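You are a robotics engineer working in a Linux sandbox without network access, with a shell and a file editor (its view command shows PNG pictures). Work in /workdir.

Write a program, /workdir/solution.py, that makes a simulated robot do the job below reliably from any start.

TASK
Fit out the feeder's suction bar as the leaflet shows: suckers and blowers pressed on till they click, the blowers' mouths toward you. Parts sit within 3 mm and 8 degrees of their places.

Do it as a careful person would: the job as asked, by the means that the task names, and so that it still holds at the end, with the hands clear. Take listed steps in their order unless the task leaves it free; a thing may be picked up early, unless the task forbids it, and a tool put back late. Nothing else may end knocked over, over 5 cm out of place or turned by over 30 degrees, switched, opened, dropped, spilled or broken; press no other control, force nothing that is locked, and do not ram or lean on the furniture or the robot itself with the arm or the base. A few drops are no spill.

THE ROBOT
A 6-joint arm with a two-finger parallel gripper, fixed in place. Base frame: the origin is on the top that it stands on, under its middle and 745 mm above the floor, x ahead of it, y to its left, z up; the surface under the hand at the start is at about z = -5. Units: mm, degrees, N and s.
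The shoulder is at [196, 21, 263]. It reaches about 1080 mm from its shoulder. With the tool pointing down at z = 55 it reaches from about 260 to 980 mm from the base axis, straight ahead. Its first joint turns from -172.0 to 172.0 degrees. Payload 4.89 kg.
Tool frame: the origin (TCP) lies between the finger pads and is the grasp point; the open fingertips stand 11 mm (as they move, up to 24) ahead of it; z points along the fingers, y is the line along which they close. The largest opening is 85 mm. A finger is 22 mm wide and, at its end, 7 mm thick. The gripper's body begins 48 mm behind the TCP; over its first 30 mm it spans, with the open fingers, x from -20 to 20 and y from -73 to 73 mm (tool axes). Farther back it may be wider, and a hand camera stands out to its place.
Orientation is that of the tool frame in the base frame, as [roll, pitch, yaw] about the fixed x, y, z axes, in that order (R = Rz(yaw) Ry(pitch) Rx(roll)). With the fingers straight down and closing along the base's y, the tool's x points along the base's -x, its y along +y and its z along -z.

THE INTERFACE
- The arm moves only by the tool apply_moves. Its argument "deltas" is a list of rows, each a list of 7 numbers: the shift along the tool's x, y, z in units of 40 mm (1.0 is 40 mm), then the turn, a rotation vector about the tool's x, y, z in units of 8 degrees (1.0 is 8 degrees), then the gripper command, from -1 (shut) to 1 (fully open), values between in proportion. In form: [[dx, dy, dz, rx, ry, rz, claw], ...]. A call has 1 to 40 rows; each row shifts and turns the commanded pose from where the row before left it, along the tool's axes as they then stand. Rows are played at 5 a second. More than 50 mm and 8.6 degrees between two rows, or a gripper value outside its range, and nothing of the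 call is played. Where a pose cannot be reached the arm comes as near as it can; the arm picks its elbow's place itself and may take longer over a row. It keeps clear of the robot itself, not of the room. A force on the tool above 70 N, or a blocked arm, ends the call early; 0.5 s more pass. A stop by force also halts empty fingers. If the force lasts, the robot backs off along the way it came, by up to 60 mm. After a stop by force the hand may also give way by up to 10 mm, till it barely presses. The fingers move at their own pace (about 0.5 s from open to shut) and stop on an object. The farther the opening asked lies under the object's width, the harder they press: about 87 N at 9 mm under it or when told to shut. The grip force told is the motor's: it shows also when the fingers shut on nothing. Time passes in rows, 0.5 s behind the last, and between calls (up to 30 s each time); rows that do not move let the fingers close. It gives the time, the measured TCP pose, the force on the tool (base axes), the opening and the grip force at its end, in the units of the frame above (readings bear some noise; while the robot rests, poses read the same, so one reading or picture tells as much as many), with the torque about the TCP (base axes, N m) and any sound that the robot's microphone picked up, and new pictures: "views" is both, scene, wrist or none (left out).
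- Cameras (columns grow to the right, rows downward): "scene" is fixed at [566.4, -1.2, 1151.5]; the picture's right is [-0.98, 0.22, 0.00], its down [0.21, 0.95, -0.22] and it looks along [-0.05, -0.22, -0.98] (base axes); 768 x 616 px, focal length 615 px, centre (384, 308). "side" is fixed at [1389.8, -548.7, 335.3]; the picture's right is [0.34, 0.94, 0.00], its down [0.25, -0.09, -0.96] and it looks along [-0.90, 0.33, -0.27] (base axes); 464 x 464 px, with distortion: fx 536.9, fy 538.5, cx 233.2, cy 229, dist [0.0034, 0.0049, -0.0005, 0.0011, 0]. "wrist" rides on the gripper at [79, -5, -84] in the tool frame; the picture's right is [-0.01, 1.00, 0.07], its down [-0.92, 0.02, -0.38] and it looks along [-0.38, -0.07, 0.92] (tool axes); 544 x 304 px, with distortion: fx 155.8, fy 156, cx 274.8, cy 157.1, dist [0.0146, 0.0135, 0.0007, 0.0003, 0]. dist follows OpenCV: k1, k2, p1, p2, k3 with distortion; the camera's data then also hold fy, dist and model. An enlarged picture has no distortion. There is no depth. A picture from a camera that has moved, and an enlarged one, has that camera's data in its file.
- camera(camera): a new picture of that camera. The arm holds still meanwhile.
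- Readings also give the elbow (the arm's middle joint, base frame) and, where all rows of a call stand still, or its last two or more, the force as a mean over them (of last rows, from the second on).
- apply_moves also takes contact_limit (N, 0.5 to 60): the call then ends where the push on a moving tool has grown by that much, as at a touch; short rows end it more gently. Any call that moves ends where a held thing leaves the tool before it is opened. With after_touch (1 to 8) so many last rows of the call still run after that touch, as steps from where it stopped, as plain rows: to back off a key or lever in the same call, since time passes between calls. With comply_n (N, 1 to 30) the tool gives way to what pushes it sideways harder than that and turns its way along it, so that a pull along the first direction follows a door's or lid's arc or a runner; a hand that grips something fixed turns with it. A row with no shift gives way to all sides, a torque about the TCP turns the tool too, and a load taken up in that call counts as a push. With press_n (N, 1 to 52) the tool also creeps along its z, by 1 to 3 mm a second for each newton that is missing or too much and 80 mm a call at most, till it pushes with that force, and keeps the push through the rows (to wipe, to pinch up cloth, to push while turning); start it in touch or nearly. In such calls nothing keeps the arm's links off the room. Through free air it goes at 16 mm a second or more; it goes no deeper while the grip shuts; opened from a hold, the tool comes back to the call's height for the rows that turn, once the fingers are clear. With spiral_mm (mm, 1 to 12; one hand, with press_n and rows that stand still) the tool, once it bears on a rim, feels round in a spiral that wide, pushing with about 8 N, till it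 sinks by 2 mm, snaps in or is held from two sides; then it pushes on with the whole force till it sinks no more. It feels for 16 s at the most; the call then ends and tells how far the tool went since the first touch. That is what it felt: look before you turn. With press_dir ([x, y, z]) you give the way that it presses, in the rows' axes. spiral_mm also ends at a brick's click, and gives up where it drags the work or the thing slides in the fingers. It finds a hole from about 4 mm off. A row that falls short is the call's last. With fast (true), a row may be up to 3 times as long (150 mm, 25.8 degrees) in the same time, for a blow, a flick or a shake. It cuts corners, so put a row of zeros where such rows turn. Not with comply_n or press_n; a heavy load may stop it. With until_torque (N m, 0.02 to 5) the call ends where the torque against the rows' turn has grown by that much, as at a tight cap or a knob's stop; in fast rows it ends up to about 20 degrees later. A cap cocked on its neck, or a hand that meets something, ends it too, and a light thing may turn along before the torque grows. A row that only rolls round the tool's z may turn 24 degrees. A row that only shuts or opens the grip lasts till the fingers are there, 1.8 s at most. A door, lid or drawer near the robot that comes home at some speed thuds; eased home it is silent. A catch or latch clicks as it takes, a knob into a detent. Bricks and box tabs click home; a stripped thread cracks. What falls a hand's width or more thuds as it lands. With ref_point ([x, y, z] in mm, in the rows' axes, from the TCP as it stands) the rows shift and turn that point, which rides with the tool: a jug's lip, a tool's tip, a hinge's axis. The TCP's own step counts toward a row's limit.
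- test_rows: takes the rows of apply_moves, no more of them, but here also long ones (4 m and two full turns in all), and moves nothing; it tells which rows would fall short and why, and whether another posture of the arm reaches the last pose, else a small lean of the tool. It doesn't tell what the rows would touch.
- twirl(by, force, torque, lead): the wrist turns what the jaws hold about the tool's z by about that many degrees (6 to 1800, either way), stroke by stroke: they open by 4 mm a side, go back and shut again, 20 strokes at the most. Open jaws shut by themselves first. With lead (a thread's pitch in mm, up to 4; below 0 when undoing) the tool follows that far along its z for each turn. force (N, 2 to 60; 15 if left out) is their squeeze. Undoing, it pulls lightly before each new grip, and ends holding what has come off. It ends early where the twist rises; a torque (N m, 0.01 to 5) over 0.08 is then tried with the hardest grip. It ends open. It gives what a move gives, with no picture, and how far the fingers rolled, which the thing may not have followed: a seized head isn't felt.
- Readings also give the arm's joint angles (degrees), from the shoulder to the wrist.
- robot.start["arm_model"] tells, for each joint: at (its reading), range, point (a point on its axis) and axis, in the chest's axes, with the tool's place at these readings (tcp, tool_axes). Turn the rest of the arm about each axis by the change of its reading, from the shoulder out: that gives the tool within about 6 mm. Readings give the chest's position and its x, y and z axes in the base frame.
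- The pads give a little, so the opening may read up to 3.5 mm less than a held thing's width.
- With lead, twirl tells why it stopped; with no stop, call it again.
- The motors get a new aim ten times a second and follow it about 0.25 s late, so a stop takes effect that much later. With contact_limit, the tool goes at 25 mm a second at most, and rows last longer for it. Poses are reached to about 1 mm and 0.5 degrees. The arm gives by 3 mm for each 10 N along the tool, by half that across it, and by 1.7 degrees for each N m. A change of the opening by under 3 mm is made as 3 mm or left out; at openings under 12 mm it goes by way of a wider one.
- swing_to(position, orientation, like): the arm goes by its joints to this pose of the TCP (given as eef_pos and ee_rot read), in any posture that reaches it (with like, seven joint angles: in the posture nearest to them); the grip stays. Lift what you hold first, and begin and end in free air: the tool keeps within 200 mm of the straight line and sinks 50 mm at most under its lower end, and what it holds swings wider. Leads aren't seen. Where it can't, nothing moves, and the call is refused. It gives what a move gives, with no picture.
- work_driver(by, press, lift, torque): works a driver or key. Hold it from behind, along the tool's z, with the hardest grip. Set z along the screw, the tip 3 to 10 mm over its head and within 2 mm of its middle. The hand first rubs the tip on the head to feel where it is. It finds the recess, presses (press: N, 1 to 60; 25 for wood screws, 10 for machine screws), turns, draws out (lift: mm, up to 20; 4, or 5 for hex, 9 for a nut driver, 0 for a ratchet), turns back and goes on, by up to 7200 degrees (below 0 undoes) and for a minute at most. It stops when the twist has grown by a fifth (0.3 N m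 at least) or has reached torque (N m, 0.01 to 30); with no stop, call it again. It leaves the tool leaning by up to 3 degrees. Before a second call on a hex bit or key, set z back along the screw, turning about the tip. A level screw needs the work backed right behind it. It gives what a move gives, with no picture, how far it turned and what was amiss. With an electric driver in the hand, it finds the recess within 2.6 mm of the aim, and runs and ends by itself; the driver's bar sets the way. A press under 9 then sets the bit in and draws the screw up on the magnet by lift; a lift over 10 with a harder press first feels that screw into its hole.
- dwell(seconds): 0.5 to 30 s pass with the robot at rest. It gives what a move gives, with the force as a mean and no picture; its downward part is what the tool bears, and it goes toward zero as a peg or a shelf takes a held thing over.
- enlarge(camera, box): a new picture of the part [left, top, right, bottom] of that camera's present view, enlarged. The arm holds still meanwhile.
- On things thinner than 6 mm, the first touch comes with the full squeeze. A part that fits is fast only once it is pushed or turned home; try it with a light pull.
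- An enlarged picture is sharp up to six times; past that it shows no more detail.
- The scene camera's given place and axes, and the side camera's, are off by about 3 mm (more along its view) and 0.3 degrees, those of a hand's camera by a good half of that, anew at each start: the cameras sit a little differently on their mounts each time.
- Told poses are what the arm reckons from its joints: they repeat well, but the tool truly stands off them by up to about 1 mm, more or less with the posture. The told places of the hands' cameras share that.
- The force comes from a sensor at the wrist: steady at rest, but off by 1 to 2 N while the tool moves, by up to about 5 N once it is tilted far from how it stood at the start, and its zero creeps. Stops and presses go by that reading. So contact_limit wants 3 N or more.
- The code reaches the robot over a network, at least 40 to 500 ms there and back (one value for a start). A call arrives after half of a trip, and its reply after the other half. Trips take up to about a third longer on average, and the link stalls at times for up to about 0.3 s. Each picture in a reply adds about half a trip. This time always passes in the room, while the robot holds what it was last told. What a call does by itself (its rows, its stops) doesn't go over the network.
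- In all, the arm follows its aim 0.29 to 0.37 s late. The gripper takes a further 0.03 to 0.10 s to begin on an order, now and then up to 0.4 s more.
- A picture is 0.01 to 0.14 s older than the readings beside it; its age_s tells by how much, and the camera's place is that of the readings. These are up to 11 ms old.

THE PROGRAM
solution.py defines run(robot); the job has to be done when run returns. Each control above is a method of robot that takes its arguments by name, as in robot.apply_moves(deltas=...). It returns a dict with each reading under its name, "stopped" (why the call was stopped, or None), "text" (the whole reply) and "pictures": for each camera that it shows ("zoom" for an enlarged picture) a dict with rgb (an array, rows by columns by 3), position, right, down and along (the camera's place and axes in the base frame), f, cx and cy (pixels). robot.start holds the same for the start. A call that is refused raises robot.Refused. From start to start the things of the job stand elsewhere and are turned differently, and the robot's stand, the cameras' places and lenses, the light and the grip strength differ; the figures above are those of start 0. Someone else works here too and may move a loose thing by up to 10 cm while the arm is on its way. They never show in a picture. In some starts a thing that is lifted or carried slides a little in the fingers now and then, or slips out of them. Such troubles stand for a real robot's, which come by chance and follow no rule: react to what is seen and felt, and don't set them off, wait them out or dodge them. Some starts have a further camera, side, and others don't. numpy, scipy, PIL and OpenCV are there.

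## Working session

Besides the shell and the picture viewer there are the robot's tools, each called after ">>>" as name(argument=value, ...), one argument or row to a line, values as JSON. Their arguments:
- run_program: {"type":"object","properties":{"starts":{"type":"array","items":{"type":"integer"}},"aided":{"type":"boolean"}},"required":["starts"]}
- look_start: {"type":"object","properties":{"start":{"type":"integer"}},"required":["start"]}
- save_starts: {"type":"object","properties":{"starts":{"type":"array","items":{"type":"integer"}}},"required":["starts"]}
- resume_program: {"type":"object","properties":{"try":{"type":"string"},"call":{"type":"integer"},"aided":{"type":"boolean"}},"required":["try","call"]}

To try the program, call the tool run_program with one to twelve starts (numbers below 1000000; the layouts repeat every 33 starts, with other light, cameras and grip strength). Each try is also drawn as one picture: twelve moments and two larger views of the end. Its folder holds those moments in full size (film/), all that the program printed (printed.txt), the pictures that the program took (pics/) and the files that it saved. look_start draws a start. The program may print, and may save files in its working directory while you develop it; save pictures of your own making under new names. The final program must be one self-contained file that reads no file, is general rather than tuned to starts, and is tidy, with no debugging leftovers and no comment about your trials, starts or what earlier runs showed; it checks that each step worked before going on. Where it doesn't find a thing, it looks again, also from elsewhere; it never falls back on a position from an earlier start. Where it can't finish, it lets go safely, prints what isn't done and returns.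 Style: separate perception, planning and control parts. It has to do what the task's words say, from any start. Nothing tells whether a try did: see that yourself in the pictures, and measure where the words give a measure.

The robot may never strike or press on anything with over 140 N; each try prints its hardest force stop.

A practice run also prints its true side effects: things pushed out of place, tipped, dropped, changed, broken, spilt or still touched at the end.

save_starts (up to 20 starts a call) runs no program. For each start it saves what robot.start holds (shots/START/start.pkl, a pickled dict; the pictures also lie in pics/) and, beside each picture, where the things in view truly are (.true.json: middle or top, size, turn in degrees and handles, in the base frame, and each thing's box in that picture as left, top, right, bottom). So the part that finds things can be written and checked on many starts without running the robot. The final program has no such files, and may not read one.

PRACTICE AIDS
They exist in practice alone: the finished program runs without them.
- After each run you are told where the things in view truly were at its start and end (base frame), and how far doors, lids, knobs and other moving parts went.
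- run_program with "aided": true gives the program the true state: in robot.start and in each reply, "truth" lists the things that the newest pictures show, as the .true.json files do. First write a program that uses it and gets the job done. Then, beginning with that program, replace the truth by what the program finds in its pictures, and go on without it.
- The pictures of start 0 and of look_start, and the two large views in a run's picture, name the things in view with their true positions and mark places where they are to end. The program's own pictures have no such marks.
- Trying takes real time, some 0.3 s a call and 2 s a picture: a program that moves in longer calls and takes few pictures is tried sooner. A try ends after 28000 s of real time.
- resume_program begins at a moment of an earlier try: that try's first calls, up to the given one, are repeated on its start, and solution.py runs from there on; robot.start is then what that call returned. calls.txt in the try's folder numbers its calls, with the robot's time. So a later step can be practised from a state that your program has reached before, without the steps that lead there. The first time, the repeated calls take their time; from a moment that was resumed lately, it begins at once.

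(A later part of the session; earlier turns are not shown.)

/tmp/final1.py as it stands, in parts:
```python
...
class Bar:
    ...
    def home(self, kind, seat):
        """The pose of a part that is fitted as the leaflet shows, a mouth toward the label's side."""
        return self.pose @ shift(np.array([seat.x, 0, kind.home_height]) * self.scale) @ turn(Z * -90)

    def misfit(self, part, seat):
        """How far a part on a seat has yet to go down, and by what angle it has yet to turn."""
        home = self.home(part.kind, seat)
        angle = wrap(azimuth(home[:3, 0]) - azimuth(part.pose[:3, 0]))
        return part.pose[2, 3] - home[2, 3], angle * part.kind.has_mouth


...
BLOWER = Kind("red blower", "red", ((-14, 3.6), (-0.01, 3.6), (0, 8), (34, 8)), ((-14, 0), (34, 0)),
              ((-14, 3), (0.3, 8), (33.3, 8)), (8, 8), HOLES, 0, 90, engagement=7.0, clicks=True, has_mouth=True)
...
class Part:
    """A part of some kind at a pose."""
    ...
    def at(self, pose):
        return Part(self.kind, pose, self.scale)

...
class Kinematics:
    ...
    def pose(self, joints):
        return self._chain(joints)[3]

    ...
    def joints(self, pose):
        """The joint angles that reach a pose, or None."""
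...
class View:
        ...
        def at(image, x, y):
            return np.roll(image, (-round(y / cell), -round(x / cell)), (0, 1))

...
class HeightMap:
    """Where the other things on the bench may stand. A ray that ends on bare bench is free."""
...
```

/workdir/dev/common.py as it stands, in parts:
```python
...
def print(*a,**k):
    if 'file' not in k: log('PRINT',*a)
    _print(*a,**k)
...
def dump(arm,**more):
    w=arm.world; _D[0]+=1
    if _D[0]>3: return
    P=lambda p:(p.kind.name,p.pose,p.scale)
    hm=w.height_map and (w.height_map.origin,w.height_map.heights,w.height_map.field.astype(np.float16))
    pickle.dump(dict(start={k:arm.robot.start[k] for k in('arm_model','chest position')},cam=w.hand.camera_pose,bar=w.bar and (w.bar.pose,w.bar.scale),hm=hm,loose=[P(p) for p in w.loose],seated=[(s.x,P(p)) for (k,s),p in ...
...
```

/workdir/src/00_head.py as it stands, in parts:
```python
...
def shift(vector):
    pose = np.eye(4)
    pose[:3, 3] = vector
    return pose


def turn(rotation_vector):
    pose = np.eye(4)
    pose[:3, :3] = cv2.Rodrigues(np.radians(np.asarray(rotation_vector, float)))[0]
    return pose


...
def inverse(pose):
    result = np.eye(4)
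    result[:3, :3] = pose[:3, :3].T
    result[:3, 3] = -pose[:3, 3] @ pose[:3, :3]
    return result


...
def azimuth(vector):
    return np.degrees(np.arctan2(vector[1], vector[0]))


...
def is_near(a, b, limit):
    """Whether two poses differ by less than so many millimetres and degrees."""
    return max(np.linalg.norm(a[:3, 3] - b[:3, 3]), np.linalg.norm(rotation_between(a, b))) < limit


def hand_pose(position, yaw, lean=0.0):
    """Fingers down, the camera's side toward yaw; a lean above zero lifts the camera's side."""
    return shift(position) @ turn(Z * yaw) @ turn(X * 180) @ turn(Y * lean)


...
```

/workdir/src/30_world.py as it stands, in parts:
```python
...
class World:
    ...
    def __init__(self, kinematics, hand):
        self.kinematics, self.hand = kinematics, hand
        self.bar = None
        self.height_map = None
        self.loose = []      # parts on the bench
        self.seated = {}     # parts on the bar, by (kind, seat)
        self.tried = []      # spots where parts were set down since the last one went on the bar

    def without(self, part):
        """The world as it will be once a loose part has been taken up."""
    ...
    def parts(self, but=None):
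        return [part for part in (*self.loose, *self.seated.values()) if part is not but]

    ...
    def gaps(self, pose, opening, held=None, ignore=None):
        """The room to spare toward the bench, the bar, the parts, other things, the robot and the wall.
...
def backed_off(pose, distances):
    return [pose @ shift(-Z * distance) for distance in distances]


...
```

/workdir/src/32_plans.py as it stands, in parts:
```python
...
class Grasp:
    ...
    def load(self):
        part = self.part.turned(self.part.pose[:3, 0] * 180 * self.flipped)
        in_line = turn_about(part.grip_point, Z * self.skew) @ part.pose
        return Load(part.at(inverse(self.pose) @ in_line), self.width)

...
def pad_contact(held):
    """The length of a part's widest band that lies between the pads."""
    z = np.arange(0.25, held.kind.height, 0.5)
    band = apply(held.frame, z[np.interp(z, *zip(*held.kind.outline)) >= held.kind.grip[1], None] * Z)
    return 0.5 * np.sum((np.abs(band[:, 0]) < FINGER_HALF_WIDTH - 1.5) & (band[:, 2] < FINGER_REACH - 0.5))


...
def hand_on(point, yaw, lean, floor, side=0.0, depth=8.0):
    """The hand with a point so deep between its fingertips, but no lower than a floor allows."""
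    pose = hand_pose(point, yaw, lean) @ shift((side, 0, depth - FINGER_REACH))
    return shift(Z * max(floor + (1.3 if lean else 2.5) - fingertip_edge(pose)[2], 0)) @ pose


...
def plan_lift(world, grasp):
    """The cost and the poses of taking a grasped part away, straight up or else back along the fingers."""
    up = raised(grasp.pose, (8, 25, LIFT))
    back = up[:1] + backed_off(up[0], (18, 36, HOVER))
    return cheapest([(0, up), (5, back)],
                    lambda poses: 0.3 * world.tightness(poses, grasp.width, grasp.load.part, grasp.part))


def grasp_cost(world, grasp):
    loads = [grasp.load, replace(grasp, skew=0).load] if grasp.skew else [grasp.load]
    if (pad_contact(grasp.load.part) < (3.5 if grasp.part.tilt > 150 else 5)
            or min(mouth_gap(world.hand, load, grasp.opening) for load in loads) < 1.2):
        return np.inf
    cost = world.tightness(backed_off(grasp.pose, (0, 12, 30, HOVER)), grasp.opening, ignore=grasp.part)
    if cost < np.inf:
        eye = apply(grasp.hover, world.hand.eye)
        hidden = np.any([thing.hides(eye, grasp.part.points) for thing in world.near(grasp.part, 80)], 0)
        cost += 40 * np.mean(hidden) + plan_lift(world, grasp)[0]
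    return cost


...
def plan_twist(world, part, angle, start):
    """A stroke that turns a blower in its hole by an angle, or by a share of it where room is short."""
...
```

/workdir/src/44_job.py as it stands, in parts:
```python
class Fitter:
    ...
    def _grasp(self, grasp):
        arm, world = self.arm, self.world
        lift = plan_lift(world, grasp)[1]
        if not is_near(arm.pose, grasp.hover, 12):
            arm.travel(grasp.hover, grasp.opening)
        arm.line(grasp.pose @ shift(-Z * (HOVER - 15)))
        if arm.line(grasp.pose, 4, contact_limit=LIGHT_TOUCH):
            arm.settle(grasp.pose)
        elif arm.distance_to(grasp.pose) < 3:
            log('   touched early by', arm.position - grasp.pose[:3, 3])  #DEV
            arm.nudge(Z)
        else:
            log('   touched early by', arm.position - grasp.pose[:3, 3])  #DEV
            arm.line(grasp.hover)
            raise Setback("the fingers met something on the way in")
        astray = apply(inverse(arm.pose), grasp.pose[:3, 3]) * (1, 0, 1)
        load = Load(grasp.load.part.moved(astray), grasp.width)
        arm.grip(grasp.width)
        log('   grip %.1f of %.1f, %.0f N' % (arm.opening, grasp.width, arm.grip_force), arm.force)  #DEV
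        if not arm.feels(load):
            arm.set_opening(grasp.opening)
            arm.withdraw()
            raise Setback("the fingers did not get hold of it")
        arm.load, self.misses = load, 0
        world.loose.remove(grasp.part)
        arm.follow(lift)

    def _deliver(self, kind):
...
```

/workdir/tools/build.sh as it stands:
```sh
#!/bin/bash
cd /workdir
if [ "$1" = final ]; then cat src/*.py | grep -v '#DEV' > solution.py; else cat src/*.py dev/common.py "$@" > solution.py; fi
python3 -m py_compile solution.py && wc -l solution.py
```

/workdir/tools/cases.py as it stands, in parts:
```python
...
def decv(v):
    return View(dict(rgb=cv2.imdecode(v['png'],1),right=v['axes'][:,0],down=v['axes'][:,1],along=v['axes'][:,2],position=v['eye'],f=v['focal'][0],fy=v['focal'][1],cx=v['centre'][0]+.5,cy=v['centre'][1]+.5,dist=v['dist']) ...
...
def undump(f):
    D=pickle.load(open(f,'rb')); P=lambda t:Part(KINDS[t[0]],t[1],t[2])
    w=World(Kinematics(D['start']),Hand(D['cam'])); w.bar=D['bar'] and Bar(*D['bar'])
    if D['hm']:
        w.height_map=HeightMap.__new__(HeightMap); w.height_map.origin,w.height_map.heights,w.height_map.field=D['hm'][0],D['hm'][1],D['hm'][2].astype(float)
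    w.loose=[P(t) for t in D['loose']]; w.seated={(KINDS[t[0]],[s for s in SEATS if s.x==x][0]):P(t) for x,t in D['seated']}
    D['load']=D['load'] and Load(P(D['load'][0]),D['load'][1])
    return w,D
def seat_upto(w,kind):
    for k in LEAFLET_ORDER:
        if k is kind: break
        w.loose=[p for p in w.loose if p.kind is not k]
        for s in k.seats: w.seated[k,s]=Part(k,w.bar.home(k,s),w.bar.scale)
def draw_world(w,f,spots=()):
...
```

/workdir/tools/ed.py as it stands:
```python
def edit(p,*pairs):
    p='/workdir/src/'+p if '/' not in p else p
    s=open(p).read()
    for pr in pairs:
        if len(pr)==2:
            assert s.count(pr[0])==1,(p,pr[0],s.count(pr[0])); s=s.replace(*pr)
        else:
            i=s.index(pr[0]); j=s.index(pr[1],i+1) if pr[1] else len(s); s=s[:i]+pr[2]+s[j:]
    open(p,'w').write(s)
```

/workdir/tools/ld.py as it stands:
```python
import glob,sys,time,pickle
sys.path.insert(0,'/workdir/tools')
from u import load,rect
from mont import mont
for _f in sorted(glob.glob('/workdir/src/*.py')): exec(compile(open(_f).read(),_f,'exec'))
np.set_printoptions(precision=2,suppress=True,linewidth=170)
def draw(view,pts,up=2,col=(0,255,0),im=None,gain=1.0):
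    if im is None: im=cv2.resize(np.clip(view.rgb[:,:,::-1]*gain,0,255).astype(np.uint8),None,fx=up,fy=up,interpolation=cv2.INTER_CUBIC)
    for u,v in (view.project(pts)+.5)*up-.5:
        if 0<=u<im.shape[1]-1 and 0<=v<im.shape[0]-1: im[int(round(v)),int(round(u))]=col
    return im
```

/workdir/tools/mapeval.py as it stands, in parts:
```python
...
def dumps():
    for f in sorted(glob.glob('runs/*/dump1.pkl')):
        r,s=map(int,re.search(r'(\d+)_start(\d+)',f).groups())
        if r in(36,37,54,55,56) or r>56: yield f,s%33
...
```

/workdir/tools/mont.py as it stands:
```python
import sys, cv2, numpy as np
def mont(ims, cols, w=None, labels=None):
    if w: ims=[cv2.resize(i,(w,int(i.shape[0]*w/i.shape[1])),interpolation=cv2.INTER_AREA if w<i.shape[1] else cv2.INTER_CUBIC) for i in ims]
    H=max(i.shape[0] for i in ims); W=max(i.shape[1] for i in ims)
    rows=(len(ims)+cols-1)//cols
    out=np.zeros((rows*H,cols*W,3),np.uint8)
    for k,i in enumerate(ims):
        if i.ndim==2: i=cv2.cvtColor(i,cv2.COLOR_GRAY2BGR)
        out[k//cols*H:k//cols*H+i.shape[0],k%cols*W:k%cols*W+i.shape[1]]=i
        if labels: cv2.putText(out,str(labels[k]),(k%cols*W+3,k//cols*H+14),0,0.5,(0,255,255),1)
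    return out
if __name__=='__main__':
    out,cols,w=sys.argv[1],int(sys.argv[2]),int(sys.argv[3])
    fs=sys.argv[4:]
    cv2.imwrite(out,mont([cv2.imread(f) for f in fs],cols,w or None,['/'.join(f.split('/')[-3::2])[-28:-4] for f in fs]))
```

```bash
cd /workdir && cat > /tmp/mkdl.py <<'E'
import sys,os
__name__='x'
exec(open('/workdir/tools/mapeval.py').read())
os.makedirs('/tmp/dl',exist_ok=True); last={}
for f,l in dumps(): last[l]=f
for l,f in sorted(last.items()):
    w,D=undump(f)
    if 'views' not in D: print('no views',f); continue
    h=HeightMap([decv(v) for v in D['views']],w.bar,w.parts(),w.kinematics.root); D.pop('views')
    D['hm']=(h.origin,h.heights,h.field.astype(np.float16)); os.makedirs('/tmp/dl/L%02d'%l,exist_ok=True); pickle.dump(D,open('/tmp/dl/L%02d/dump1.pkl'%l,'wb'))
print(sorted(last))
E
export OMP_NUM_THREADS=1; (python3 /tmp/mkdl.py > /tmp/mkdl.out 2>&1; F=(/tmp/dl/*/dump1.pkl); nohup python3 tools/plansim.py 1 5 red "${F[@]:0:16}" > /tmp/ps0 2>&1 & nohup python3 tools/plansim.py 2 5 red "${F[@]:16}" > /tmp/ps1 2>&1 & ) > /dev/null 2>&1 &
cd /workdir; python3 tools/mont.py /tmp/m.png 4 390 runs/062_start356/fit0{47,51,55,59,61,63,65,67}.jpg; sed -n 1,110p src/12_bar.py; sed -n 1,158p src/40_arm.py
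```

```text
@dataclass(frozen=True)
class Seat:
    """A place on the bar: a stem with its bore, or a hole (height zero)."""
    x: float
    height: float
    radius: float
    bore: float


OUTER_STEMS = (Seat(-125, 35, 6.0, 2.4), Seat(125, 35, 6.0, 2.4))
INNER_STEMS = (Seat(-25, 25, 4.5, 1.8), Seat(25, 25, 4.5, 1.8))
HOLES = (Seat(-75, 0, 0.0, 4.2), Seat(75, 0, 0.0, 4.2))
SEATS = OUTER_STEMS + INNER_STEMS + HOLES
BAR_HALF_LENGTH, BAR_HALF_WIDTH, BAR_HEIGHT = 150.0, 18.0, 46.0
ROUGH_BENCH_LEVEL, USUAL_SCALE = -5.0, 0.97
ROOM_BEHIND_BAR = 462.0     # the bench ends at a wall on the leaflet's side


class Bar:
    """The suction bar. Origin: the middle of its top. x points to the hose nipple, and -y is the
    label's side, which faces the leaflet's reader. All parts share the bar's scale."""

    def __init__(self, pose, scale):
        self.pose, self.scale = pose, scale
        self.frame = scaled(pose, scale)
        self.centre = pose[:3, 3]
        self.bench_level = self.centre[2] - BAR_HEIGHT * scale

    @staticmethod
    @lru_cache
    def contour():
        """The edges of the top face, the holes and the bores of the stems."""
        corners = np.array([[1, 1, 0], [-1, 1, 0], [-1, -1, 0], [1, -1, 0]]) * [BAR_HALF_LENGTH, BAR_HALF_WIDTH, 0]
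        edges = [segment(corners[k - 1], corners[k], 8 if k % 2 else 3) for k in range(4)]
        return np.vstack(edges + [circle((seat.x, 0, seat.height), seat.bore, 20) for seat in SEATS])

    @cached_property
    def boxes(self):
        """The body, the nipple, the two feet and the stems."""
        spans = [((-BAR_HALF_LENGTH, -BAR_HALF_WIDTH, -26), (BAR_HALF_LENGTH, BAR_HALF_WIDTH, 0)),
                 ((BAR_HALF_LENGTH, -8, -21), (BAR_HALF_LENGTH + 30, 8, -5))]
        for x in (-100, 100):
            spans += [((x - 14, -50, -BAR_HEIGHT), (x + 14, 50, -37)),
                      ((x - 5, -44, -37), (x + 5, 44, -33)),
                      ((x - 12, -26, -37), (x + 12, 26, -8))]
        spans += [((s.x - s.radius, -s.radius, 0), (s.x + s.radius, s.radius, s.height)) for s in SEATS if s.height]
        return [Box(self.pose, *(np.array(span, float) * self.scale)) for span in spans]

    def moved(self, way):
        return Bar(shift(way) @ self.pose, self.scale)

    def home(self, kind, seat):
        """The pose of a part that is fitted as the leaflet shows, a mouth toward the label's side."""
        return self.pose @ shift(np.array([seat.x, 0, kind.home_height]) * self.scale) @ turn(Z * -90)

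    def misfit(self, part, seat):
        """How far a part on a seat has yet to go down, and by what angle it has yet to turn."""
        home = self.home(part.kind, seat)
        angle = wrap(azimuth(home[:3, 0]) - azimuth(part.pose[:3, 0]))
        return part.pose[2, 3] - home[2, 3], angle * part.kind.has_mouth


@dataclass(frozen=True)
class Kind:
    """A kind of part: a turned shape about z, with its origin in the face that it is seated on."""
    name: str
    colour: str
    outline: tuple       # (z, radius) from the bottom up
    hollow: tuple        # (z, radius) of the empty space inside
    rims: tuple          # (z, radius) of the circles that show as edges
    grip: tuple          # (z, radius) of the band that the fingers take
    seats: tuple
    home_height: float   # of its origin over the bar's top
    lying_tilt: float    # of its axis when it lies on its side
    engagement: float = 5.0     # it is brought at least so far on its seat before the fingers let go
    clicks: bool = False
    soft: bool = False
    has_mouth: bool = False

    @property
    def reversible(self):
        return not self.clicks

    @property
    def height(self):
        return self.outline[-1][0]

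    @property
    def travel(self):
        """How far it goes down from meeting its seat to being home."""
        return self.seats[0].height - self.home_height - self.outline[0][0]

    @property
    def spread(self):
        """Roughly the radius that it covers on the bench."""
        return self.grip[1] * (2 if self.has_mouth else 1)


def sleeve_kind(name, colour, radius, bore, length, seats):
    hollow = ((0, bore + 0.8), (0.8, bore), (length - 0.8, bore), (length, bore + 0.8))
    return Kind(name, colour, ((0, radius), (length, radius)), hollow,
                ((0.5, radius), (length - 0.5, radius), *hollow[1:3]), (length / 2, radius), seats, 0, 90)


def sucker_kind(name, colour, cup, neck, sleeve):
    socket = sleeve.seats[0].radius + 0.6
    return Kind(name, colour, ((0, neck), (7, neck), (14, cup), (22, cup)),
                ((0, socket), (9, socket), (9.1, 0), (14.9, 0), (15, cup - 1.5), (22, cup - 1.5)),
                ((0, socket), (0, neck), (14, cup), (22, cup), (22, cup - 1.5), (15, 1.9)),
                (18, cup), sleeve.seats, sleeve.height, np.degrees(np.arctan2(14, cup - neck)),
# ======================================================================================
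# Control
# ======================================================================================

TRAVEL_OPENING = 30.0
SQUEEZES = (6.0, 9.5)    # the fingers are asked to shut this far under a part's width
LIGHT_TOUCH, FIRM_TOUCH, HELD_PRESS, HARDEST_PRESS = 5.0, 10.0, 19.0, 76.0
STIFFNESS = 6.0          # of the arm at its stiffest, in N/mm
BRIEF_GIVE = np.array([0.3, 0.3, 0.6])     # how far a move there and back has to go for each newton, by tool axis
SAGS = (0.2, 0.16, 0.24)     # the hand's likely drift from the first joint, for each millimetre of a push
HEIGHT_TOLERANCE, MOUTH_TOLERANCE = 1.6, 2.5


class Setback(Exception):
    """A step did not work out."""


class NoRoom(Setback):
    """No way was found to do a step in the room that the map leaves."""


class Arm:
    """Moves the hand and keeps the latest readings."""
    SHIFT_UNIT, TURN_UNIT, MOST_ROWS = 40.0, 8.0, 40

    def __init__(self, robot):
        self.robot = robot
        self.asked_opening = FULL_OPENING
        self.load = None
        self.clicks = 0
        self._read(robot.start)
        picture = robot.start["pictures"]["wrist"]
        camera = shift(picture["position"])
        camera[:3, :3] = View(picture).axes
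        self.world = World(Kinematics(robot.start), Hand(inverse(self.pose) @ camera))

    def _read(self, reply):
        self.pose = shift(reply["eef_pos"])
        self.pose[:3, :3] = Rotation.from_euler("xyz", reply["ee_rot"], degrees=True).as_matrix()
        self.position = self.pose[:3, 3]
        self.joints = np.array(reply["joint angles"], float)[Kinematics.MOVING]
        self.force = np.array(reply.get("mean force", reply["wrist_force"]), float)
        self.opening, self.grip_force, self.stopped = reply["opening"], reply["gripper_force"], reply["stopped"]
        sounds = [line for line in reply["text"].splitlines() if line.startswith("heard")]
        self.clicks += any(word in line for line in sounds for word in ("snap", "click"))
        NOW[0] = reply['t']  #DEV
        if sounds or (self.stopped and 'as much as' not in self.stopped): log('   !!', sounds, (self.stopped or '')[:90])  #DEV

    def follow(self, poses, rest=0, **options):
        """Go through these poses, then rest for some rows. Returns whether nothing stopped the arm."""
        rows = [np.r_[apply(inverse(a), b[:3, 3]) / self.SHIFT_UNIT, rotation_between(a, b) / self.TURN_UNIT]
                for a, b in zip([self.pose] + poses, poses)] + [np.zeros(6)] * rest
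        rows = np.c_[rows, np.full(len(rows), 2 * self.asked_opening / FULL_OPENING - 1)].tolist()
        for first in range(0, len(rows), self.MOST_ROWS):
            try:
                self._read(self.robot.apply_moves(deltas=rows[first:first + self.MOST_ROWS], **options))
            except self.robot.Refused as refusal:
                raise Setback(f"a move was refused: {refusal}") from refusal
            if self.stopped:
                return False
        return True

    def line(self, goal, step=20.0, **options):
        return self.follow(line_of_poses(self.pose, goal, step), **options)

    def nudge(self, way, step=20.0, **options):
        return self.line(shift(way) @ self.pose, step, **options)

    def withdraw(self):
        goal = self.pose @ shift(-Z * HOVER)
        if not self.line(goal, 12):
            self.line(goal, 5, contact_limit=FIRM_TOUCH)

    def distance_to(self, pose):
        return np.linalg.norm(pose[:3, 3] - self.position)

    def settle(self, goal):
        """Take out what the joints' friction leaves between the hand, or its load's foot, and a nearby goal."""
        point = self.load.part.foot if self.load else np.zeros(3)
        for _ in range(6):
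            miss = apply(goal, point) - apply(self.pose, point)
            if np.linalg.norm(miss) < 0.3 or not self.nudge(miss, contact_limit=LIGHT_TOUCH):
                return

    def push_down(self, zero, force, floor):
        """Push down step by step, yielding sideways, up to a click, a force or a level; then ease off.

        zero is what the force reads in free air.
        """
        clicks, push = self.clicks, np.zeros(3)
        for _ in range(15):
            if self.clicks > clicks or push[2] > force or self.position[2] < floor:
                break
            if not self.nudge(np.r_[push[:2] / STIFFNESS, -1.8], rest=2):
                break
            push = self.force - zero
        log('   pushed %.0f, %.1f over floor' % (push[2], self.position[2] - floor))  #DEV
        for _ in range(8):
            if self.force[2] - zero[2] < 3 or not self.nudge((self.force - zero) / STIFFNESS, 5, rest=2):
                break

    def press_home(self, force, lowest):
        """Touch what lies on the way to a lowest pose, and press it briefly, a little harder each time,
        up to a click or a force. Returns whether the thing bore that force.

        Under a steady push the arm would spring after a part that clicks and strike its stop;
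        a brief one is already easing off by then. A pushing arm also sags outward, which would
        wedge a pin in its hole, so the pushes are aimed a little inward.
        """
        clicks, inward = self.clicks, unit((self.world.kinematics.root - self.position) * (1, 1, 0))
        for strength, sag in zip(np.arange(FIRM_TOUCH, force + 1, 3.0), itertools.cycle(SAGS)):
            if self.line(lowest, 1, contact_limit=LIGHT_TOUCH) or self.clicks > clicks:
                return False
            way = (sag * inward - Z) * strength * (self.pose[2, :3] ** 2 @ BRIEF_GIVE)
            borne = not self.follow([shift(way) @ self.pose, self.pose], rest=2)
            if borne or self.clicks > clicks:
                log('   jab %.0f' % strength)  #DEV
                return borne
        return True

    def travel(self, goal, opening=None):
        """Go to a pose by a way that is clear, an empty hand taking on some opening meanwhile."""
        if opening is not None:
            self.asked_opening = float(opening)
        held, span = (self.load.part, self.load.width) if self.load else (None, self.asked_opening)
        poses = route(self.world, self.pose, self.joints, goal, span, held)
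        if poses is None:
            dump(self, goal=goal, span=span)  #DEV
            raise NoRoom("there is no clear way for the arm")
        passed = [self.pose] + poses
        if not self.follow(poses):
            reason = self.stopped
            if self.load is None or self.feels(self.load):
                self.line(passed[max(np.argmin([self.distance_to(pose) for pose in passed]) - 2, 0)])
            raise Setback(reason)
        if self.distance_to(goal) > 5:
            raise Setback("the arm fell short of its goal")

    def rest(self):
        """Stand still for a moment; returns the mean force."""
        self.follow([], rest=3)
        return self.force

    def set_opening(self, opening):
        self.asked_opening = float(np.clip(opening, 0, FULL_OPENING))
        self.follow([], rest=3)

    def grip(self, width):
        """Shut the fingers on a part; farther if it is so soft that they hardly press it."""
        for squeeze in SQUEEZES:
            self.set_opening(width - squeeze)
            if self.grip_force > 2.8:
                return

    def feels(self, load):
        """Whether the fingers press on something that can be this load. Rubber gives way to them."""
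        return self.grip_force > 1.5 and (load.part.kind.soft or abs(self.opening - load.width) < 4)
```

View /tmp/m.png

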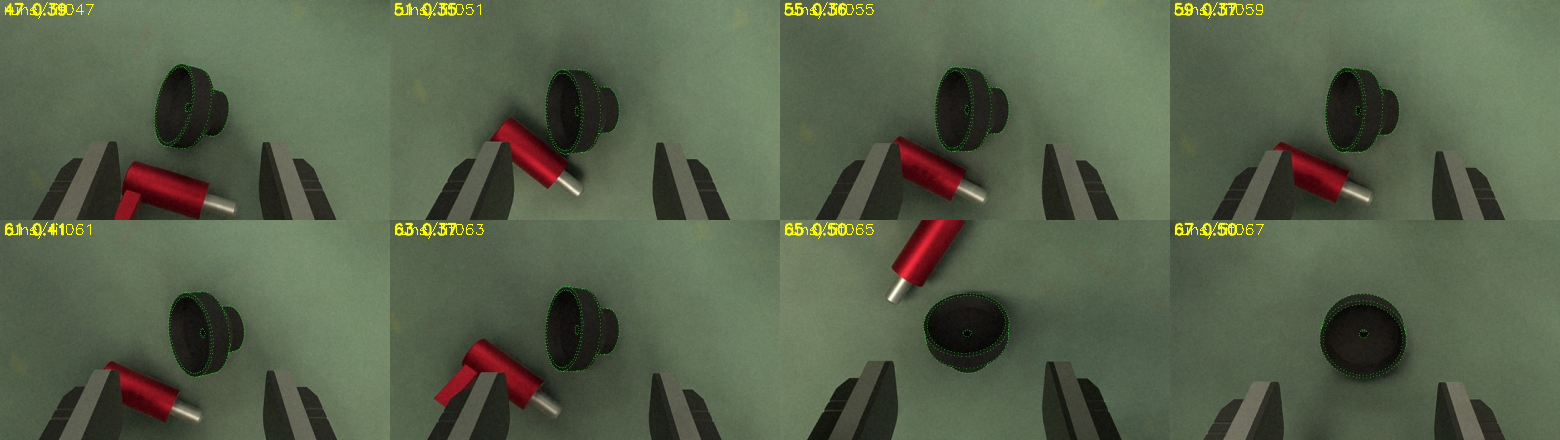

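```bash
cd /workdir && grep -n "def is_near" -A4 src/00_head.py; python3 - <<'E'
exec(open('/workdir/tools/ed.py').read())
edit('40_arm.py',
('''SQUEEZES = (6.0, 9.5)    # the fingers''','''SQUEEZES = (6.0, 9.5, 13.0, 16.5)     # the fingers'''),
('''"""Shut the fingers on a part; farther if it is so soft that they hardly press it."""''',
 '''"""Shut the fingers on a part; farther if it gives or turns, so that they hardly press it."""'''))
edit('30_world.py',
('''went on the bar
''','''went on the bar
        self.failed = []     # the hand's poses at the grasps that have failed since the last good one
'''))
edit('32_plans.py',
('''    if (pad_contact(grasp.load.part) < (3.5 if grasp.part.tilt > 150 else 5)
''','''    failures = sum(is_near(pose, grasp.pose, 20) for pose in world.failed)
    if (failures > 1 or pad_contact(grasp.load.part) < (3.5 if grasp.part.tilt > 150 else 5)
'''),
('cost += 40 * np.mean(hidden) + plan_lift','cost += 40 * np.mean(hidden) + 20 * failures + plan_lift'))
edit('44_job.py',
('''        lift = plan_lift(world, grasp)[1]
''','''        lift = plan_lift(world, grasp)[1]
        world.failed.append(grasp.pose)     # until it has proved good
'''),
('''        world.loose.remove(grasp.part)
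''','''        world.loose.remove(grasp.part)
        world.failed.clear()
'''))
E
cat /tmp/mkdl.out /tmp/ps0 /tmp/ps1; ls dev; grep -h PRINT runs/0[4-6]*/log.txt | cut -c13- | sed 's/[0-9]\+/N/g' | cut -c1-110 | sort | uniq -c | sort -rn | head -50
```

```text
72:def is_near(a, b, limit):
73-    """Whether two poses differ by less than so many millimetres and degrees."""
74-    return max(np.linalg.norm(a[:3, 3] - b[:3, 3]), np.linalg.norm(rotation_between(a, b))) < limit
75-
76-
common.py
drops.py
e1.py
e2.py
e3.py
e4.py
e5.py
e6.py
e7.py
e8.py
e9.py
leads.py
lib0.py
pole.py
resume.py
short.py
slips.py
sv.py
     44 the suction bar is fitted out
     15 N
     13 a red blower slipped out of the fingers
      8 red blower: stopped in row N: the held thing left the tool; the commanded pose is now the measured one
      8 big black sucker: the fingers did not get hold of it
      7 small blue sucker: the fingers did not get hold of it
      6 short steel sleeve: none is in sight and within reach
      5 long brass sleeve: it is not where it was seen
      5 done
      4 big black sucker: it is not where it was seen
      3 a short steel sleeve slipped out of the fingers
      3 a long brass sleeve slipped out of the fingers
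      2 stop the suction bar was not found
      2 stop gave up on the short steel sleeves
      2 short steel sleeve: stopped in row N: the held thing left the tool; the commanded pose is now the measured one
      2 seated [('brass', -N), ('brass', N)]
      1 small blue sucker: it is not where it was seen
      1 small blue sucker: it does not show on its seat
      1 small blue sucker: it did not go on its seat
      1 short steel sleeve: the fingers did not get hold of it
      1 short steel sleeve: it is not where it was seen
      1 seated [('brass', N)]
      1 seated [('brass', -N)]
      1 seated [('brass', -N), ('brass', N), ('steel', -N), ('steel', N), ('black', -N)]
      1 red blower: the fingers did not get hold of it
      1 red blower: none is in sight and within reach
      1 red blower: it is not where it was seen
      1 red blower: it has shifted in the fingers
      1 red blower: it does not show on its seat
      1 long brass sleeve: the fingers did not get hold of it
      1 long brass sleeve: stopped in row N: the held thing left the tool; the commanded pose is now the measured one
      1 big black sucker: it has shifted in the fingers
      1 a small blue sucker slipped out of the fingers
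      1 a big black sucker slipped out of the fingerscat: /tmp/ps0: No such file or directory
cat: /tmp/ps1: No such file or directory
```

```bash
cd /workdir && cat dev/resume.py dev/drops.py dev/slips.py; grep -c "blue sucker: the fingers did not" runs/0[4-6]*/log.txt | grep -v ":0"; awk '$2>355 && $2<405' runs/062_start356/calls.txt
```

```text
_ts=Scout.take_stock; _run=run
def _first(self,kinds):
    Scout.take_stock=_ts
    for k in LEAFLET_ORDER:
        got=[self.inspect(k,s,from_here=False) for s in k.seats]
        if not all(got): break
    print('seated',[(k.colour,s.x) for k,s in self.world.seated]); _F[0].pressed|=set(self.world.seated)
    _K.append(k); _ts(self,kinds)
Scout.take_stock=_first; _F=[]; _K=[]
def run(robot):
    patch(robot)
    if 'arm_model' not in robot.start: robot.start.update(_MODEL)
    arm=Arm(robot); scout=Scout(arm,Cameras(robot,arm)); f=Fitter(arm,scout); _F.append(f); f.MOST_STEPS=14; f.MOST_REPEATS=3
    try:
        scout.survey(); f.fit(_K[0]); print('done')
    except Setback as s: print('stop',s)
def _none(view,*a): return None
_none.__name__='dropped'
_rec=_record(_none)
def run(robot):
    arm = Arm(robot); cams=Cameras(robot, arm); scout = Scout(arm, cams); scout.survey(); fitter=Fitter(arm,scout); world=arm.world
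    rng=np.random.default_rng(int(abs(arm.position[0])))
    todo=list(world.loose); KN={k.name:k for k in LEAFLET_ORDER}
    todo=[p for p in todo if not p.kind.has_mouth]+[p for p in todo if p.kind.has_mouth][:1]
    for part in todo:
        try:
            part=min(world.loose,key=lambda p:np.linalg.norm(p.middle-part.middle))
            g=plan_grasp(world,part,arm.pose,False)
            if g is None: continue
            arm.travel(g.hover,g.opening); g=g.moved_to(scout.look_again(part)); fitter._grasp(g)
            pl=plan_set_down(world,arm.load,arm.pose)[1]
            arm.travel(shift(Z*90)@pl.pose)
            goal=arm.pose@turn(Y*rng.uniform(20,75))
            if world.tightness([goal],50)<np.inf: arm.line(goal)
            p=arm.load.part.at(pl.pose@arm.load.part.pose)
            arm.set_opening(arm.load.width+8); arm.load=None; world.loose.append(p)
        except Setback as e: log('setback',e); arm.set_opening(50); arm.load=None
    TT={}
    for _ in scout._tour(lookouts(world, world.bar.pose, TRAVEL_OPENING)[::2]):
        for cam in ('scene','wrist'):
            for t in robot.camera(camera=cam).get('truth') or []:
                if t['name'] in KN and (t['tilt']>5):
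                    TT[t['name'],tuple(np.round(np.array(t['centre'])/8))]=t
                    spot=np.array(t['centre'])+(3,-2,0)
                    if cams._geometry(cam).shows(spot[None])[0]: _rec(cams.zoom(cam,spot,48),KN[t['name']],spot,world.bar,[])
    for t in TT.values():
        log(t)
        spot=np.array(t['centre'])+(3,-2,0)
        if spot[2]>-30:
          for _ in scout._tour(close_viewpoints(world,spot,TRAVEL_OPENING,arm.pose)):
            _rec(cams.zoom('wrist',spot,48),KN[t['name']],spot,world.bar,[])
_follow=Arm.follow; _left=[5]; _rng=[]
def _dropping(self,poses,rest=0,**o):
    if not _rng: _rng.append(np.random.default_rng(int(abs(self.world.hand.eye[0])*1000)))
    if self.load and len(poses)>5 and not o and _left[0] and _rng[0].random()<0.36:
        _left[0]-=1; k=_rng[0].integers(2,len(poses)); _follow(self,poses[:k])
        a=self.asked_opening; log('DROP',self.load.part.kind.colour,apply(inverse(self.world.bar.pose),self.position))
        self.set_opening(self.load.width+8); self.set_opening(a); self.stopped='dropped for a test %d'%_left[0]
        return False
    return _follow(self,poses,rest,**o)
Arm.follow=_dropping
runs/054_start71/log.txt:1
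runs/054_start78/log.txt:6
241 355.9 s apply_moves
242 356.9 s apply_moves
243 357.9 s apply_moves
244 358.8 s apply_moves
245 359.8 s apply_moves
246 360.8 s apply_moves
247 362.4 s apply_moves
248 364.4 s apply_moves
249 364.6 s camera
250 365.1 s enlarge
251 366.3 s enlarge
252 367.6 s enlarge
253 368.7 s enlarge
254 370.0 s camera
255 370.4 s enlarge
256 384.0 s apply_moves
257 384.2 s enlarge
258 386.7 s apply_moves
259 389.7 s apply_moves
260 390.6 s apply_moves
261 391.6 s apply_moves
262 392.6 s apply_moves
263 393.6 s apply_moves
264 394.5 s apply_moves
265 395.5 s apply_moves
266 397.1 s apply_moves
267 398.4 s apply_moves
268 400.0 s apply_moves
269 401.8 s apply_moves
```

```bash
cd /workdir && grep -B3 -A1 "blue sucker: the fingers did not" runs/054_start78/log.txt | cut -c1-150 | head -20; tools/build.sh dev/resume.py
```

```text
  521       fit050 blue sup 0.45 (True, 69)
  521    hover [584.2  59.5   2.3] moved [-2.9 -0.5 -0. ] merit 0.45 ERR [ 0.2 -0.5 -0.7] tilt 69/68
  534    grip 21.6 of 27.1, 1 N [-0.5  0.1  2.1]
  538 PRINT small blue sucker: the fingers did not get hold of it
  538 fetch blue [584.2  59.5   2.3] tilt 69 yaw 128 lean 30 w 27
--
  550       fit054 blue sup 0.47 (True, 69)
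  550    hover [585.1  53.1   2.3] moved [-0.6  0.2  0. ] merit 0.47 ERR [-0.9  0.1 -0.7] tilt 69/69
  563    grip 20.8 of 26.7, 1 N [-0.2  0.2  0.8]
  566 PRINT small blue sucker: the fingers did not get hold of it
  566 fetch blue [585.1  53.1   2.3] tilt 69 yaw -57 lean -10 w 27
--
  610       fit060 blue sup 0.54 (True, 69)
  610    hover [583.4  50.    2.3] moved [0.2 0.3 0. ] merit 0.54 ERR [-0.6  0.  -0.7] tilt 69/69
  622    grip 20.8 of 27.1, 0 N [-0.2  0.4  1.3]
  626 PRINT small blue sucker: the fingers did not get hold of it
  626 fetch blue [583.4  50.    2.3] tilt 69 yaw 122 lean 30 w 27
  628       fit061 blue sup 0.54 (True, 69)
  628    hover [580.3  46.4   2.3] moved [-3.1 -3.6  0. ] merit 0.54 ERR [ 0.3 -0.6 -0.7] tilt 69/69
  640    grip 20.8 of 26.8, 0 N [-0.8  0.2  1.3]
2486 solution.py
```

>>> resume_program(
  try="062_start356",
  call=249,
)

```text
start 356: the program ran to its end; ended at 556 s after 116 calls; force stops 0; side effects: none; picture: runs/063_start356/film.png
truly, at the start (base frame, mm): long brass sleeve middle [393.0, 282.0, 11.0], turned -26.0 degrees; short steel sleeve middle [584.0, 265.0, 6.0], turned 73.0 degrees; long brass sleeve middle [636.0, 329.0, 11.0], turned 23.0 degrees; short steel sleeve middle [798.0, -7.0, 6.0], turned 105.0 degrees; big black sucker middle [326.0, 267.0, 9.0], turned -36.0 degrees; small blue sucker middle [735.0, 215.0, 9.0], turned -1.0 degrees; red blower middle [251.0, 208.0, 7.0], turned 114.0 degrees; big black sucker middle [588.0, 223.0, 9.0], turned 177.0 degrees; small blue sucker middle [858.0, -41.0, 9.0], turned 13.0 degrees; red blower middle [527.0, 7.0, 7.0], turned 43.0 degrees; tall can with yellow ink middle [365.0, -21.0, 74.0], turned 60.0 degrees
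truly, at the end (base frame, mm): long brass sleeve middle [430.0, 195.0, 57.0], turned 5.0 degrees; short steel sleeve middle [528.0, 177.0, 52.0], turned 126.0 degrees; long brass sleeve middle [676.0, 152.0, 57.0], turned -5.0 degrees; short steel sleeve middle [577.0, 168.0, 52.0], turned 121.0 degrees; big black sucker middle [430.0, 195.0, 81.0], turned 33.0 degrees; small blue sucker middle [735.0, 215.0, 9.0], turned -1.0 degrees; red blower middle [249.0, 206.0, 7.0], turned 115.0 degrees; big black sucker middle [676.0, 151.0, 81.0], turned 164.0 degrees; small blue sucker middle [858.0, -41.0, 9.0], turned 13.0 degrees; red blower middle [527.0, 7.0, 7.0], turned 43.0 degrees; tall can with yellow ink middle [365.0, -21.0, 74.0], turned 60.0 degrees; spray bottle middle [218.0, 392.0, 133.0], turned 174.0 degrees; leaflet middle [622.0, 509.0, 140.0], turned -6.0 degrees
seated [('brass', -125), ('brass', 125), ('steel', -25), ('steel', 25), ('black', 125)]
done
```

```bash
cd /workdir && sed -n '/fetch/,$p' runs/063_start356/log.txt | grep -v fit0 | cut -c1-150; cat /tmp/mkdl.out /tmp/ps0 /tmp/ps1
```

```text
  436 fetch black [224.4 245.1  12.7] tilt 59 yaw 141 lean 46 w 33
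  456    hover [225.8 243.2  12.7] moved [ 1.4 -1.9 -0. ] merit 0.38 
  470    grip 26.0 of 33.5, 4 N [ 1.7 -0.3  0.7]
  471 deliver BENCH yaw -51 lean 22 descent 45.0
  490    hover [561.7 242.2  12.7] moved [-4.2 -0.9 -0.1] merit 0.40 
  490 fetch black [561.7 242.2  12.7] tilt 59 yaw -135 lean 20 w 36
  496    hover [561.4 242.1  12.7] moved [-0.3 -0.1 -0. ] merit 0.42 
  508    !! [] stopped in row 3: the held thing left the tool; the commanded pose is now the measured one
  508    grip 31.2 of 35.8, 4 N [0.1 1.1 0.2]
  509    !! [] stopped in row 2: the held thing left the tool; the commanded pose is now the measured one
  509 deliver -125 yaw 165 lean -40 descent 34.0
  513       held kept [0.1 0.5 0.1] ang 0.0 sup 0.49 squash 0.97
  513       held slid [0.  0.4 0. ] ang 1.1 sup 0.61 squash 0.97
  513    load 
  513    aim: bar [-0.1  0.4  0. ] hand [-0.1 -0.5 -0.1] [-0. -0.  0.]
  523    depth 7.6 side [ 0.  -0.1] F [-0.1  0.4  2.7] grip 35.6 39
  526    seated: height 1.1 angle 0.0 
  526 press yaw 150 lean 0
  553    !! ['heard: snap'] 
  553    jab 25
  553    pressed: borne False felt height 1.4 side [-0.3 -0.2]
  556    seated: height 0.2 angle 0.0 
  556 PRINT done
[0, 1, 2, 3, 4, 5, 6, 7, 8, 9, 10, 11, 12, 13, 14, 15, 16, 17, 18, 19, 20, 21, 22, 23, 24, 25, 26, 27, 28, 29, 30, 31, 32]
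dl/L00 ok 1.00 steps 2.2 time 9
dl/L01 red rest 1 at [598.9, -130.3] yaw 101.5 bar [341.  21.] taken 75 ['tw', 'NO TWIST'] 2s
dl/L01 red rest 1 at [620.7, -108.0] yaw 318.8 bar [343.  52.] taken 75 ['red90', 'tw', 'NO TWIST'] 15s
dl/L01 ok 0.60 steps 2.4 time 14
dl/L02 ok 1.00 steps 2.2 time 16
dl/L03 ok 1.00 steps 1.8 time 7
dl/L04 ok 1.00 steps 2.4 time 19
dl/L05 ok 1.00 steps 2.2 time 11
dl/L06 ok 1.00 steps 2.6 time 15
dl/L16 ok 1.00 steps 2.8 time 16
dl/L17 ok 1.00 steps 2.2 time 19
dl/L18 ok 1.00 steps 2.2 time 11
dl/L19 ok 1.00 steps 2.6 time 19
dl/L20 ok 1.00 steps 2.2 time 16
dl/L21 ok 1.00 steps 2.6 time 10
```

```bash
cd /workdir && cat > /tmp/tw.py <<'E'
import sys,json; Ls=sys.argv[1:]; sys.argv=['x','0','0','red']
exec(open('tools/plansim.py').read().split("if __name__")[0])
np.set_printoptions(precision=0,suppress=True,linewidth=200)
for L in Ls:
  w,D=undump('/tmp/dl/L%02d/dump1.pkl'%int(L))
  kind=BLOWER; seat_upto(w,kind); w.loose=[]
  if len(Ls)==1: draw_world(w,'/tmp/w.png'); print(w.bar.centre,azimuth(w.bar.pose[:3,0]))
  for s in kind.seats:
    row=[]
    for a in range(-180,180,15):
        part=w.seated[kind,s]=Part(kind,shift(Z*4)@w.bar.home(kind,s)@turn(Z*-(a+5)),w.bar.scale)
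        n=0; pose=hand_pose(part.top+Z*70,0)
        for n in range(8):
            m=w.bar.misfit(part,s)[1]
            if abs(m)<2.5: row.append(str(n)); break
            st=plan_twist(w,part,m,pose)
            if st is None: row.append('X%d'%m); break
            part=w.seated[kind,s]=part.at(st.poses[-1]@inverse(st.poses[0])@part.pose)
        else: row.append('L')
    del w.seated[kind,s]
    print(L,s.x,' '.join(row),flush=True)
E
export OMP_NUM_THREADS=1; timeout 550 python3 /tmp/tw.py 1
```

```text
[329.  78.  38.] -41.11161965262705
1 -75 X-131 X-119 X-108 X-130 X-114 X-99 X-85 X-69 X-54 X-40 1 1 1 1 1 1 1 1 1 X110 X125 X140 X155 X170
1 75 1 1 1 1 1 1 1 1 1 1 1 1 1 1 1 1 1 1 1 1 1 1 1 1
```

View /tmp/w.png

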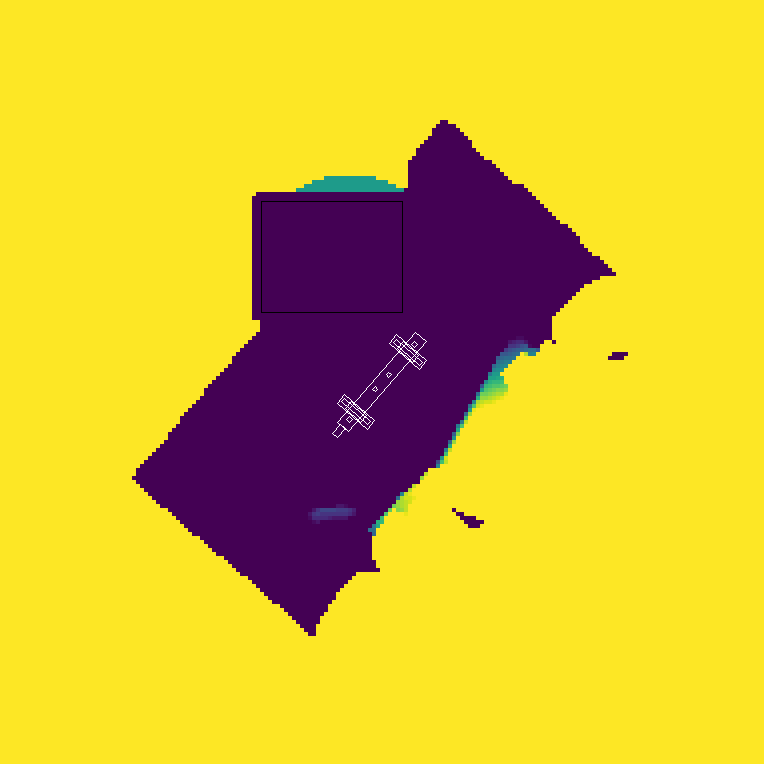

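```bash
cd /workdir && cat > /tmp/tw2.py <<'E'
import sys,json; sys.argv=['x','0','0','red']
exec(open('tools/plansim.py').read().split("if __name__")[0])
np.set_printoptions(precision=0,suppress=True,linewidth=200)
for L in range(33):
  w,D=undump('/tmp/dl/L%02d/dump1.pkl'%L)
  kind=BLOWER; seat_upto(w,kind); w.loose=[]
  for s in kind.seats:
    part=Part(kind,shift(Z*4)@w.bar.home(kind,s),w.bar.scale); row=''
    for yaw in range(0,360,15):
        g=hand_on(part.top-Z*6,azimuth(part.pose[:3,0])+yaw,0,-np.inf)
        G=np.min([w.gaps(p,23) for p in backed_off(g,(0,55))],0); row+='.' if G.min()>=0 else 'K' if G.max()<-90 else 'BbPTRW'[G.argmin()]
        if L==1 and s.x<0 and yaw%60==0: print(yaw,G,w.kinematics.joints(g))
    print(L,s.x,'r %.0f'%np.linalg.norm(part.top[:2]),row,end='   ')
  print()
E
export OMP_NUM_THREADS=1; timeout 550 python3 /tmp/tw2.py; cat /tmp/ps0 /tmp/ps1 | grep -v "ok 1.00"
```

```text
0 -75 r 661 ...............KK.......   0 75 r 529 ...............K........   
0 [-100. -100. -100. -100. -100. -100.] None
60 [-100. -100. -100. -100. -100. -100.] None
120 [-100. -100. -100. -100. -100. -100.] None
180 [-100. -100. -100. -100. -100. -100.] None
240 [-100. -100. -100. -100. -100. -100.] None
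300 [-100. -100. -100. -100. -100. -100.] None
1 -75 r 301 KKKKKKKKKKKKKKKKKKKKKKKK   1 75 r 386 .......KK...............   
2 -75 r 648 ...............K........   2 75 r 518 ..............KK........   
3 -75 r 612 ................K.......   3 75 r 469 ................K.......   
4 -75 r 574 ...............K........   4 75 r 442 ..............K.........   
5 -75 r 491 ...K....................   5 75 r 627 ...KK...................   
6 -75 r 648 ................K.......   6 75 r 518 ...............K........   
7 -75 r 472 .....KK.................   7 75 r 609 .....KK.................   
8 -75 r 447 ....K...................   8 75 r 591 ....K...................   
9 -75 r 627 ................K.......   9 75 r 498 ...............K........   
10 -75 r 503 ......KK................   10 75 r 637 ......K.................   
11 -75 r 625 ................K.......   11 75 r 487 ...............K........   
12 -75 r 510 ...K....................   12 75 r 640 ....K...................   
13 -75 r 601 ...............K........   13 75 r 473 ..............KK........   
14 -75 r 650 ................K.......   14 75 r 512 ...............K........   
15 -75 r 523 ......K.................   15 75 r 654 ......K.................   
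16 -75 r 445 ...K....................   16 75 r 573 ....K...................   
17 -75 r 641 ...............KK.......   17 75 r 514 ...............K........   
18 -75 r 626 ................K.......   18 75 r 500 ...............K........   
19 -75 r 637 ...............KK.......   19 75 r 503 ...............K........   
20 -75 r 553 ................K.......   20 75 r 414 ...............K........   
21 -75 r 640 ...............K........   21 75 r 515 ..............KK........   
22 -75 r 611 .................K......   22 75 r 462 ................KK......   
23 -75 r 520 ...K....................   23 75 r 650 ....K...................   
24 -75 r 528 ...K....................   24 75 r 662 ....K...................   
25 -75 r 630 .................KK.....   25 75 r 489 .................K......   
26 -75 r 515 .......K................   26 75 r 647 .......K................   
27 -75 r 640 ...............KK.......   27 75 r 511 ...............K........   
28 -75 r 660 ................K.......   28 75 r 525 ...............K........   
29 -75 r 506 ....K...................   29 75 r 639 ....KK..................   
30 -75 r 621 ...............KK.......   30 75 r 490 ...............K........   
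31 -75 r 646 ...............KK.......   31 75 r 515 ...............K........   
32 -75 r 495 .......K................   32 75 r 618 ......KK................   
dl/L01 red rest 1 at [598.9, -130.3] yaw 101.5 bar [341.  21.] taken 75 ['tw', 'NO TWIST'] 2s
dl/L01 red rest 1 at [620.7, -108.0] yaw 318.8 bar [343.  52.] taken 75 ['red90', 'tw', 'NO TWIST'] 15s
dl/L01 ok 0.60 steps 2.4 time 14
```

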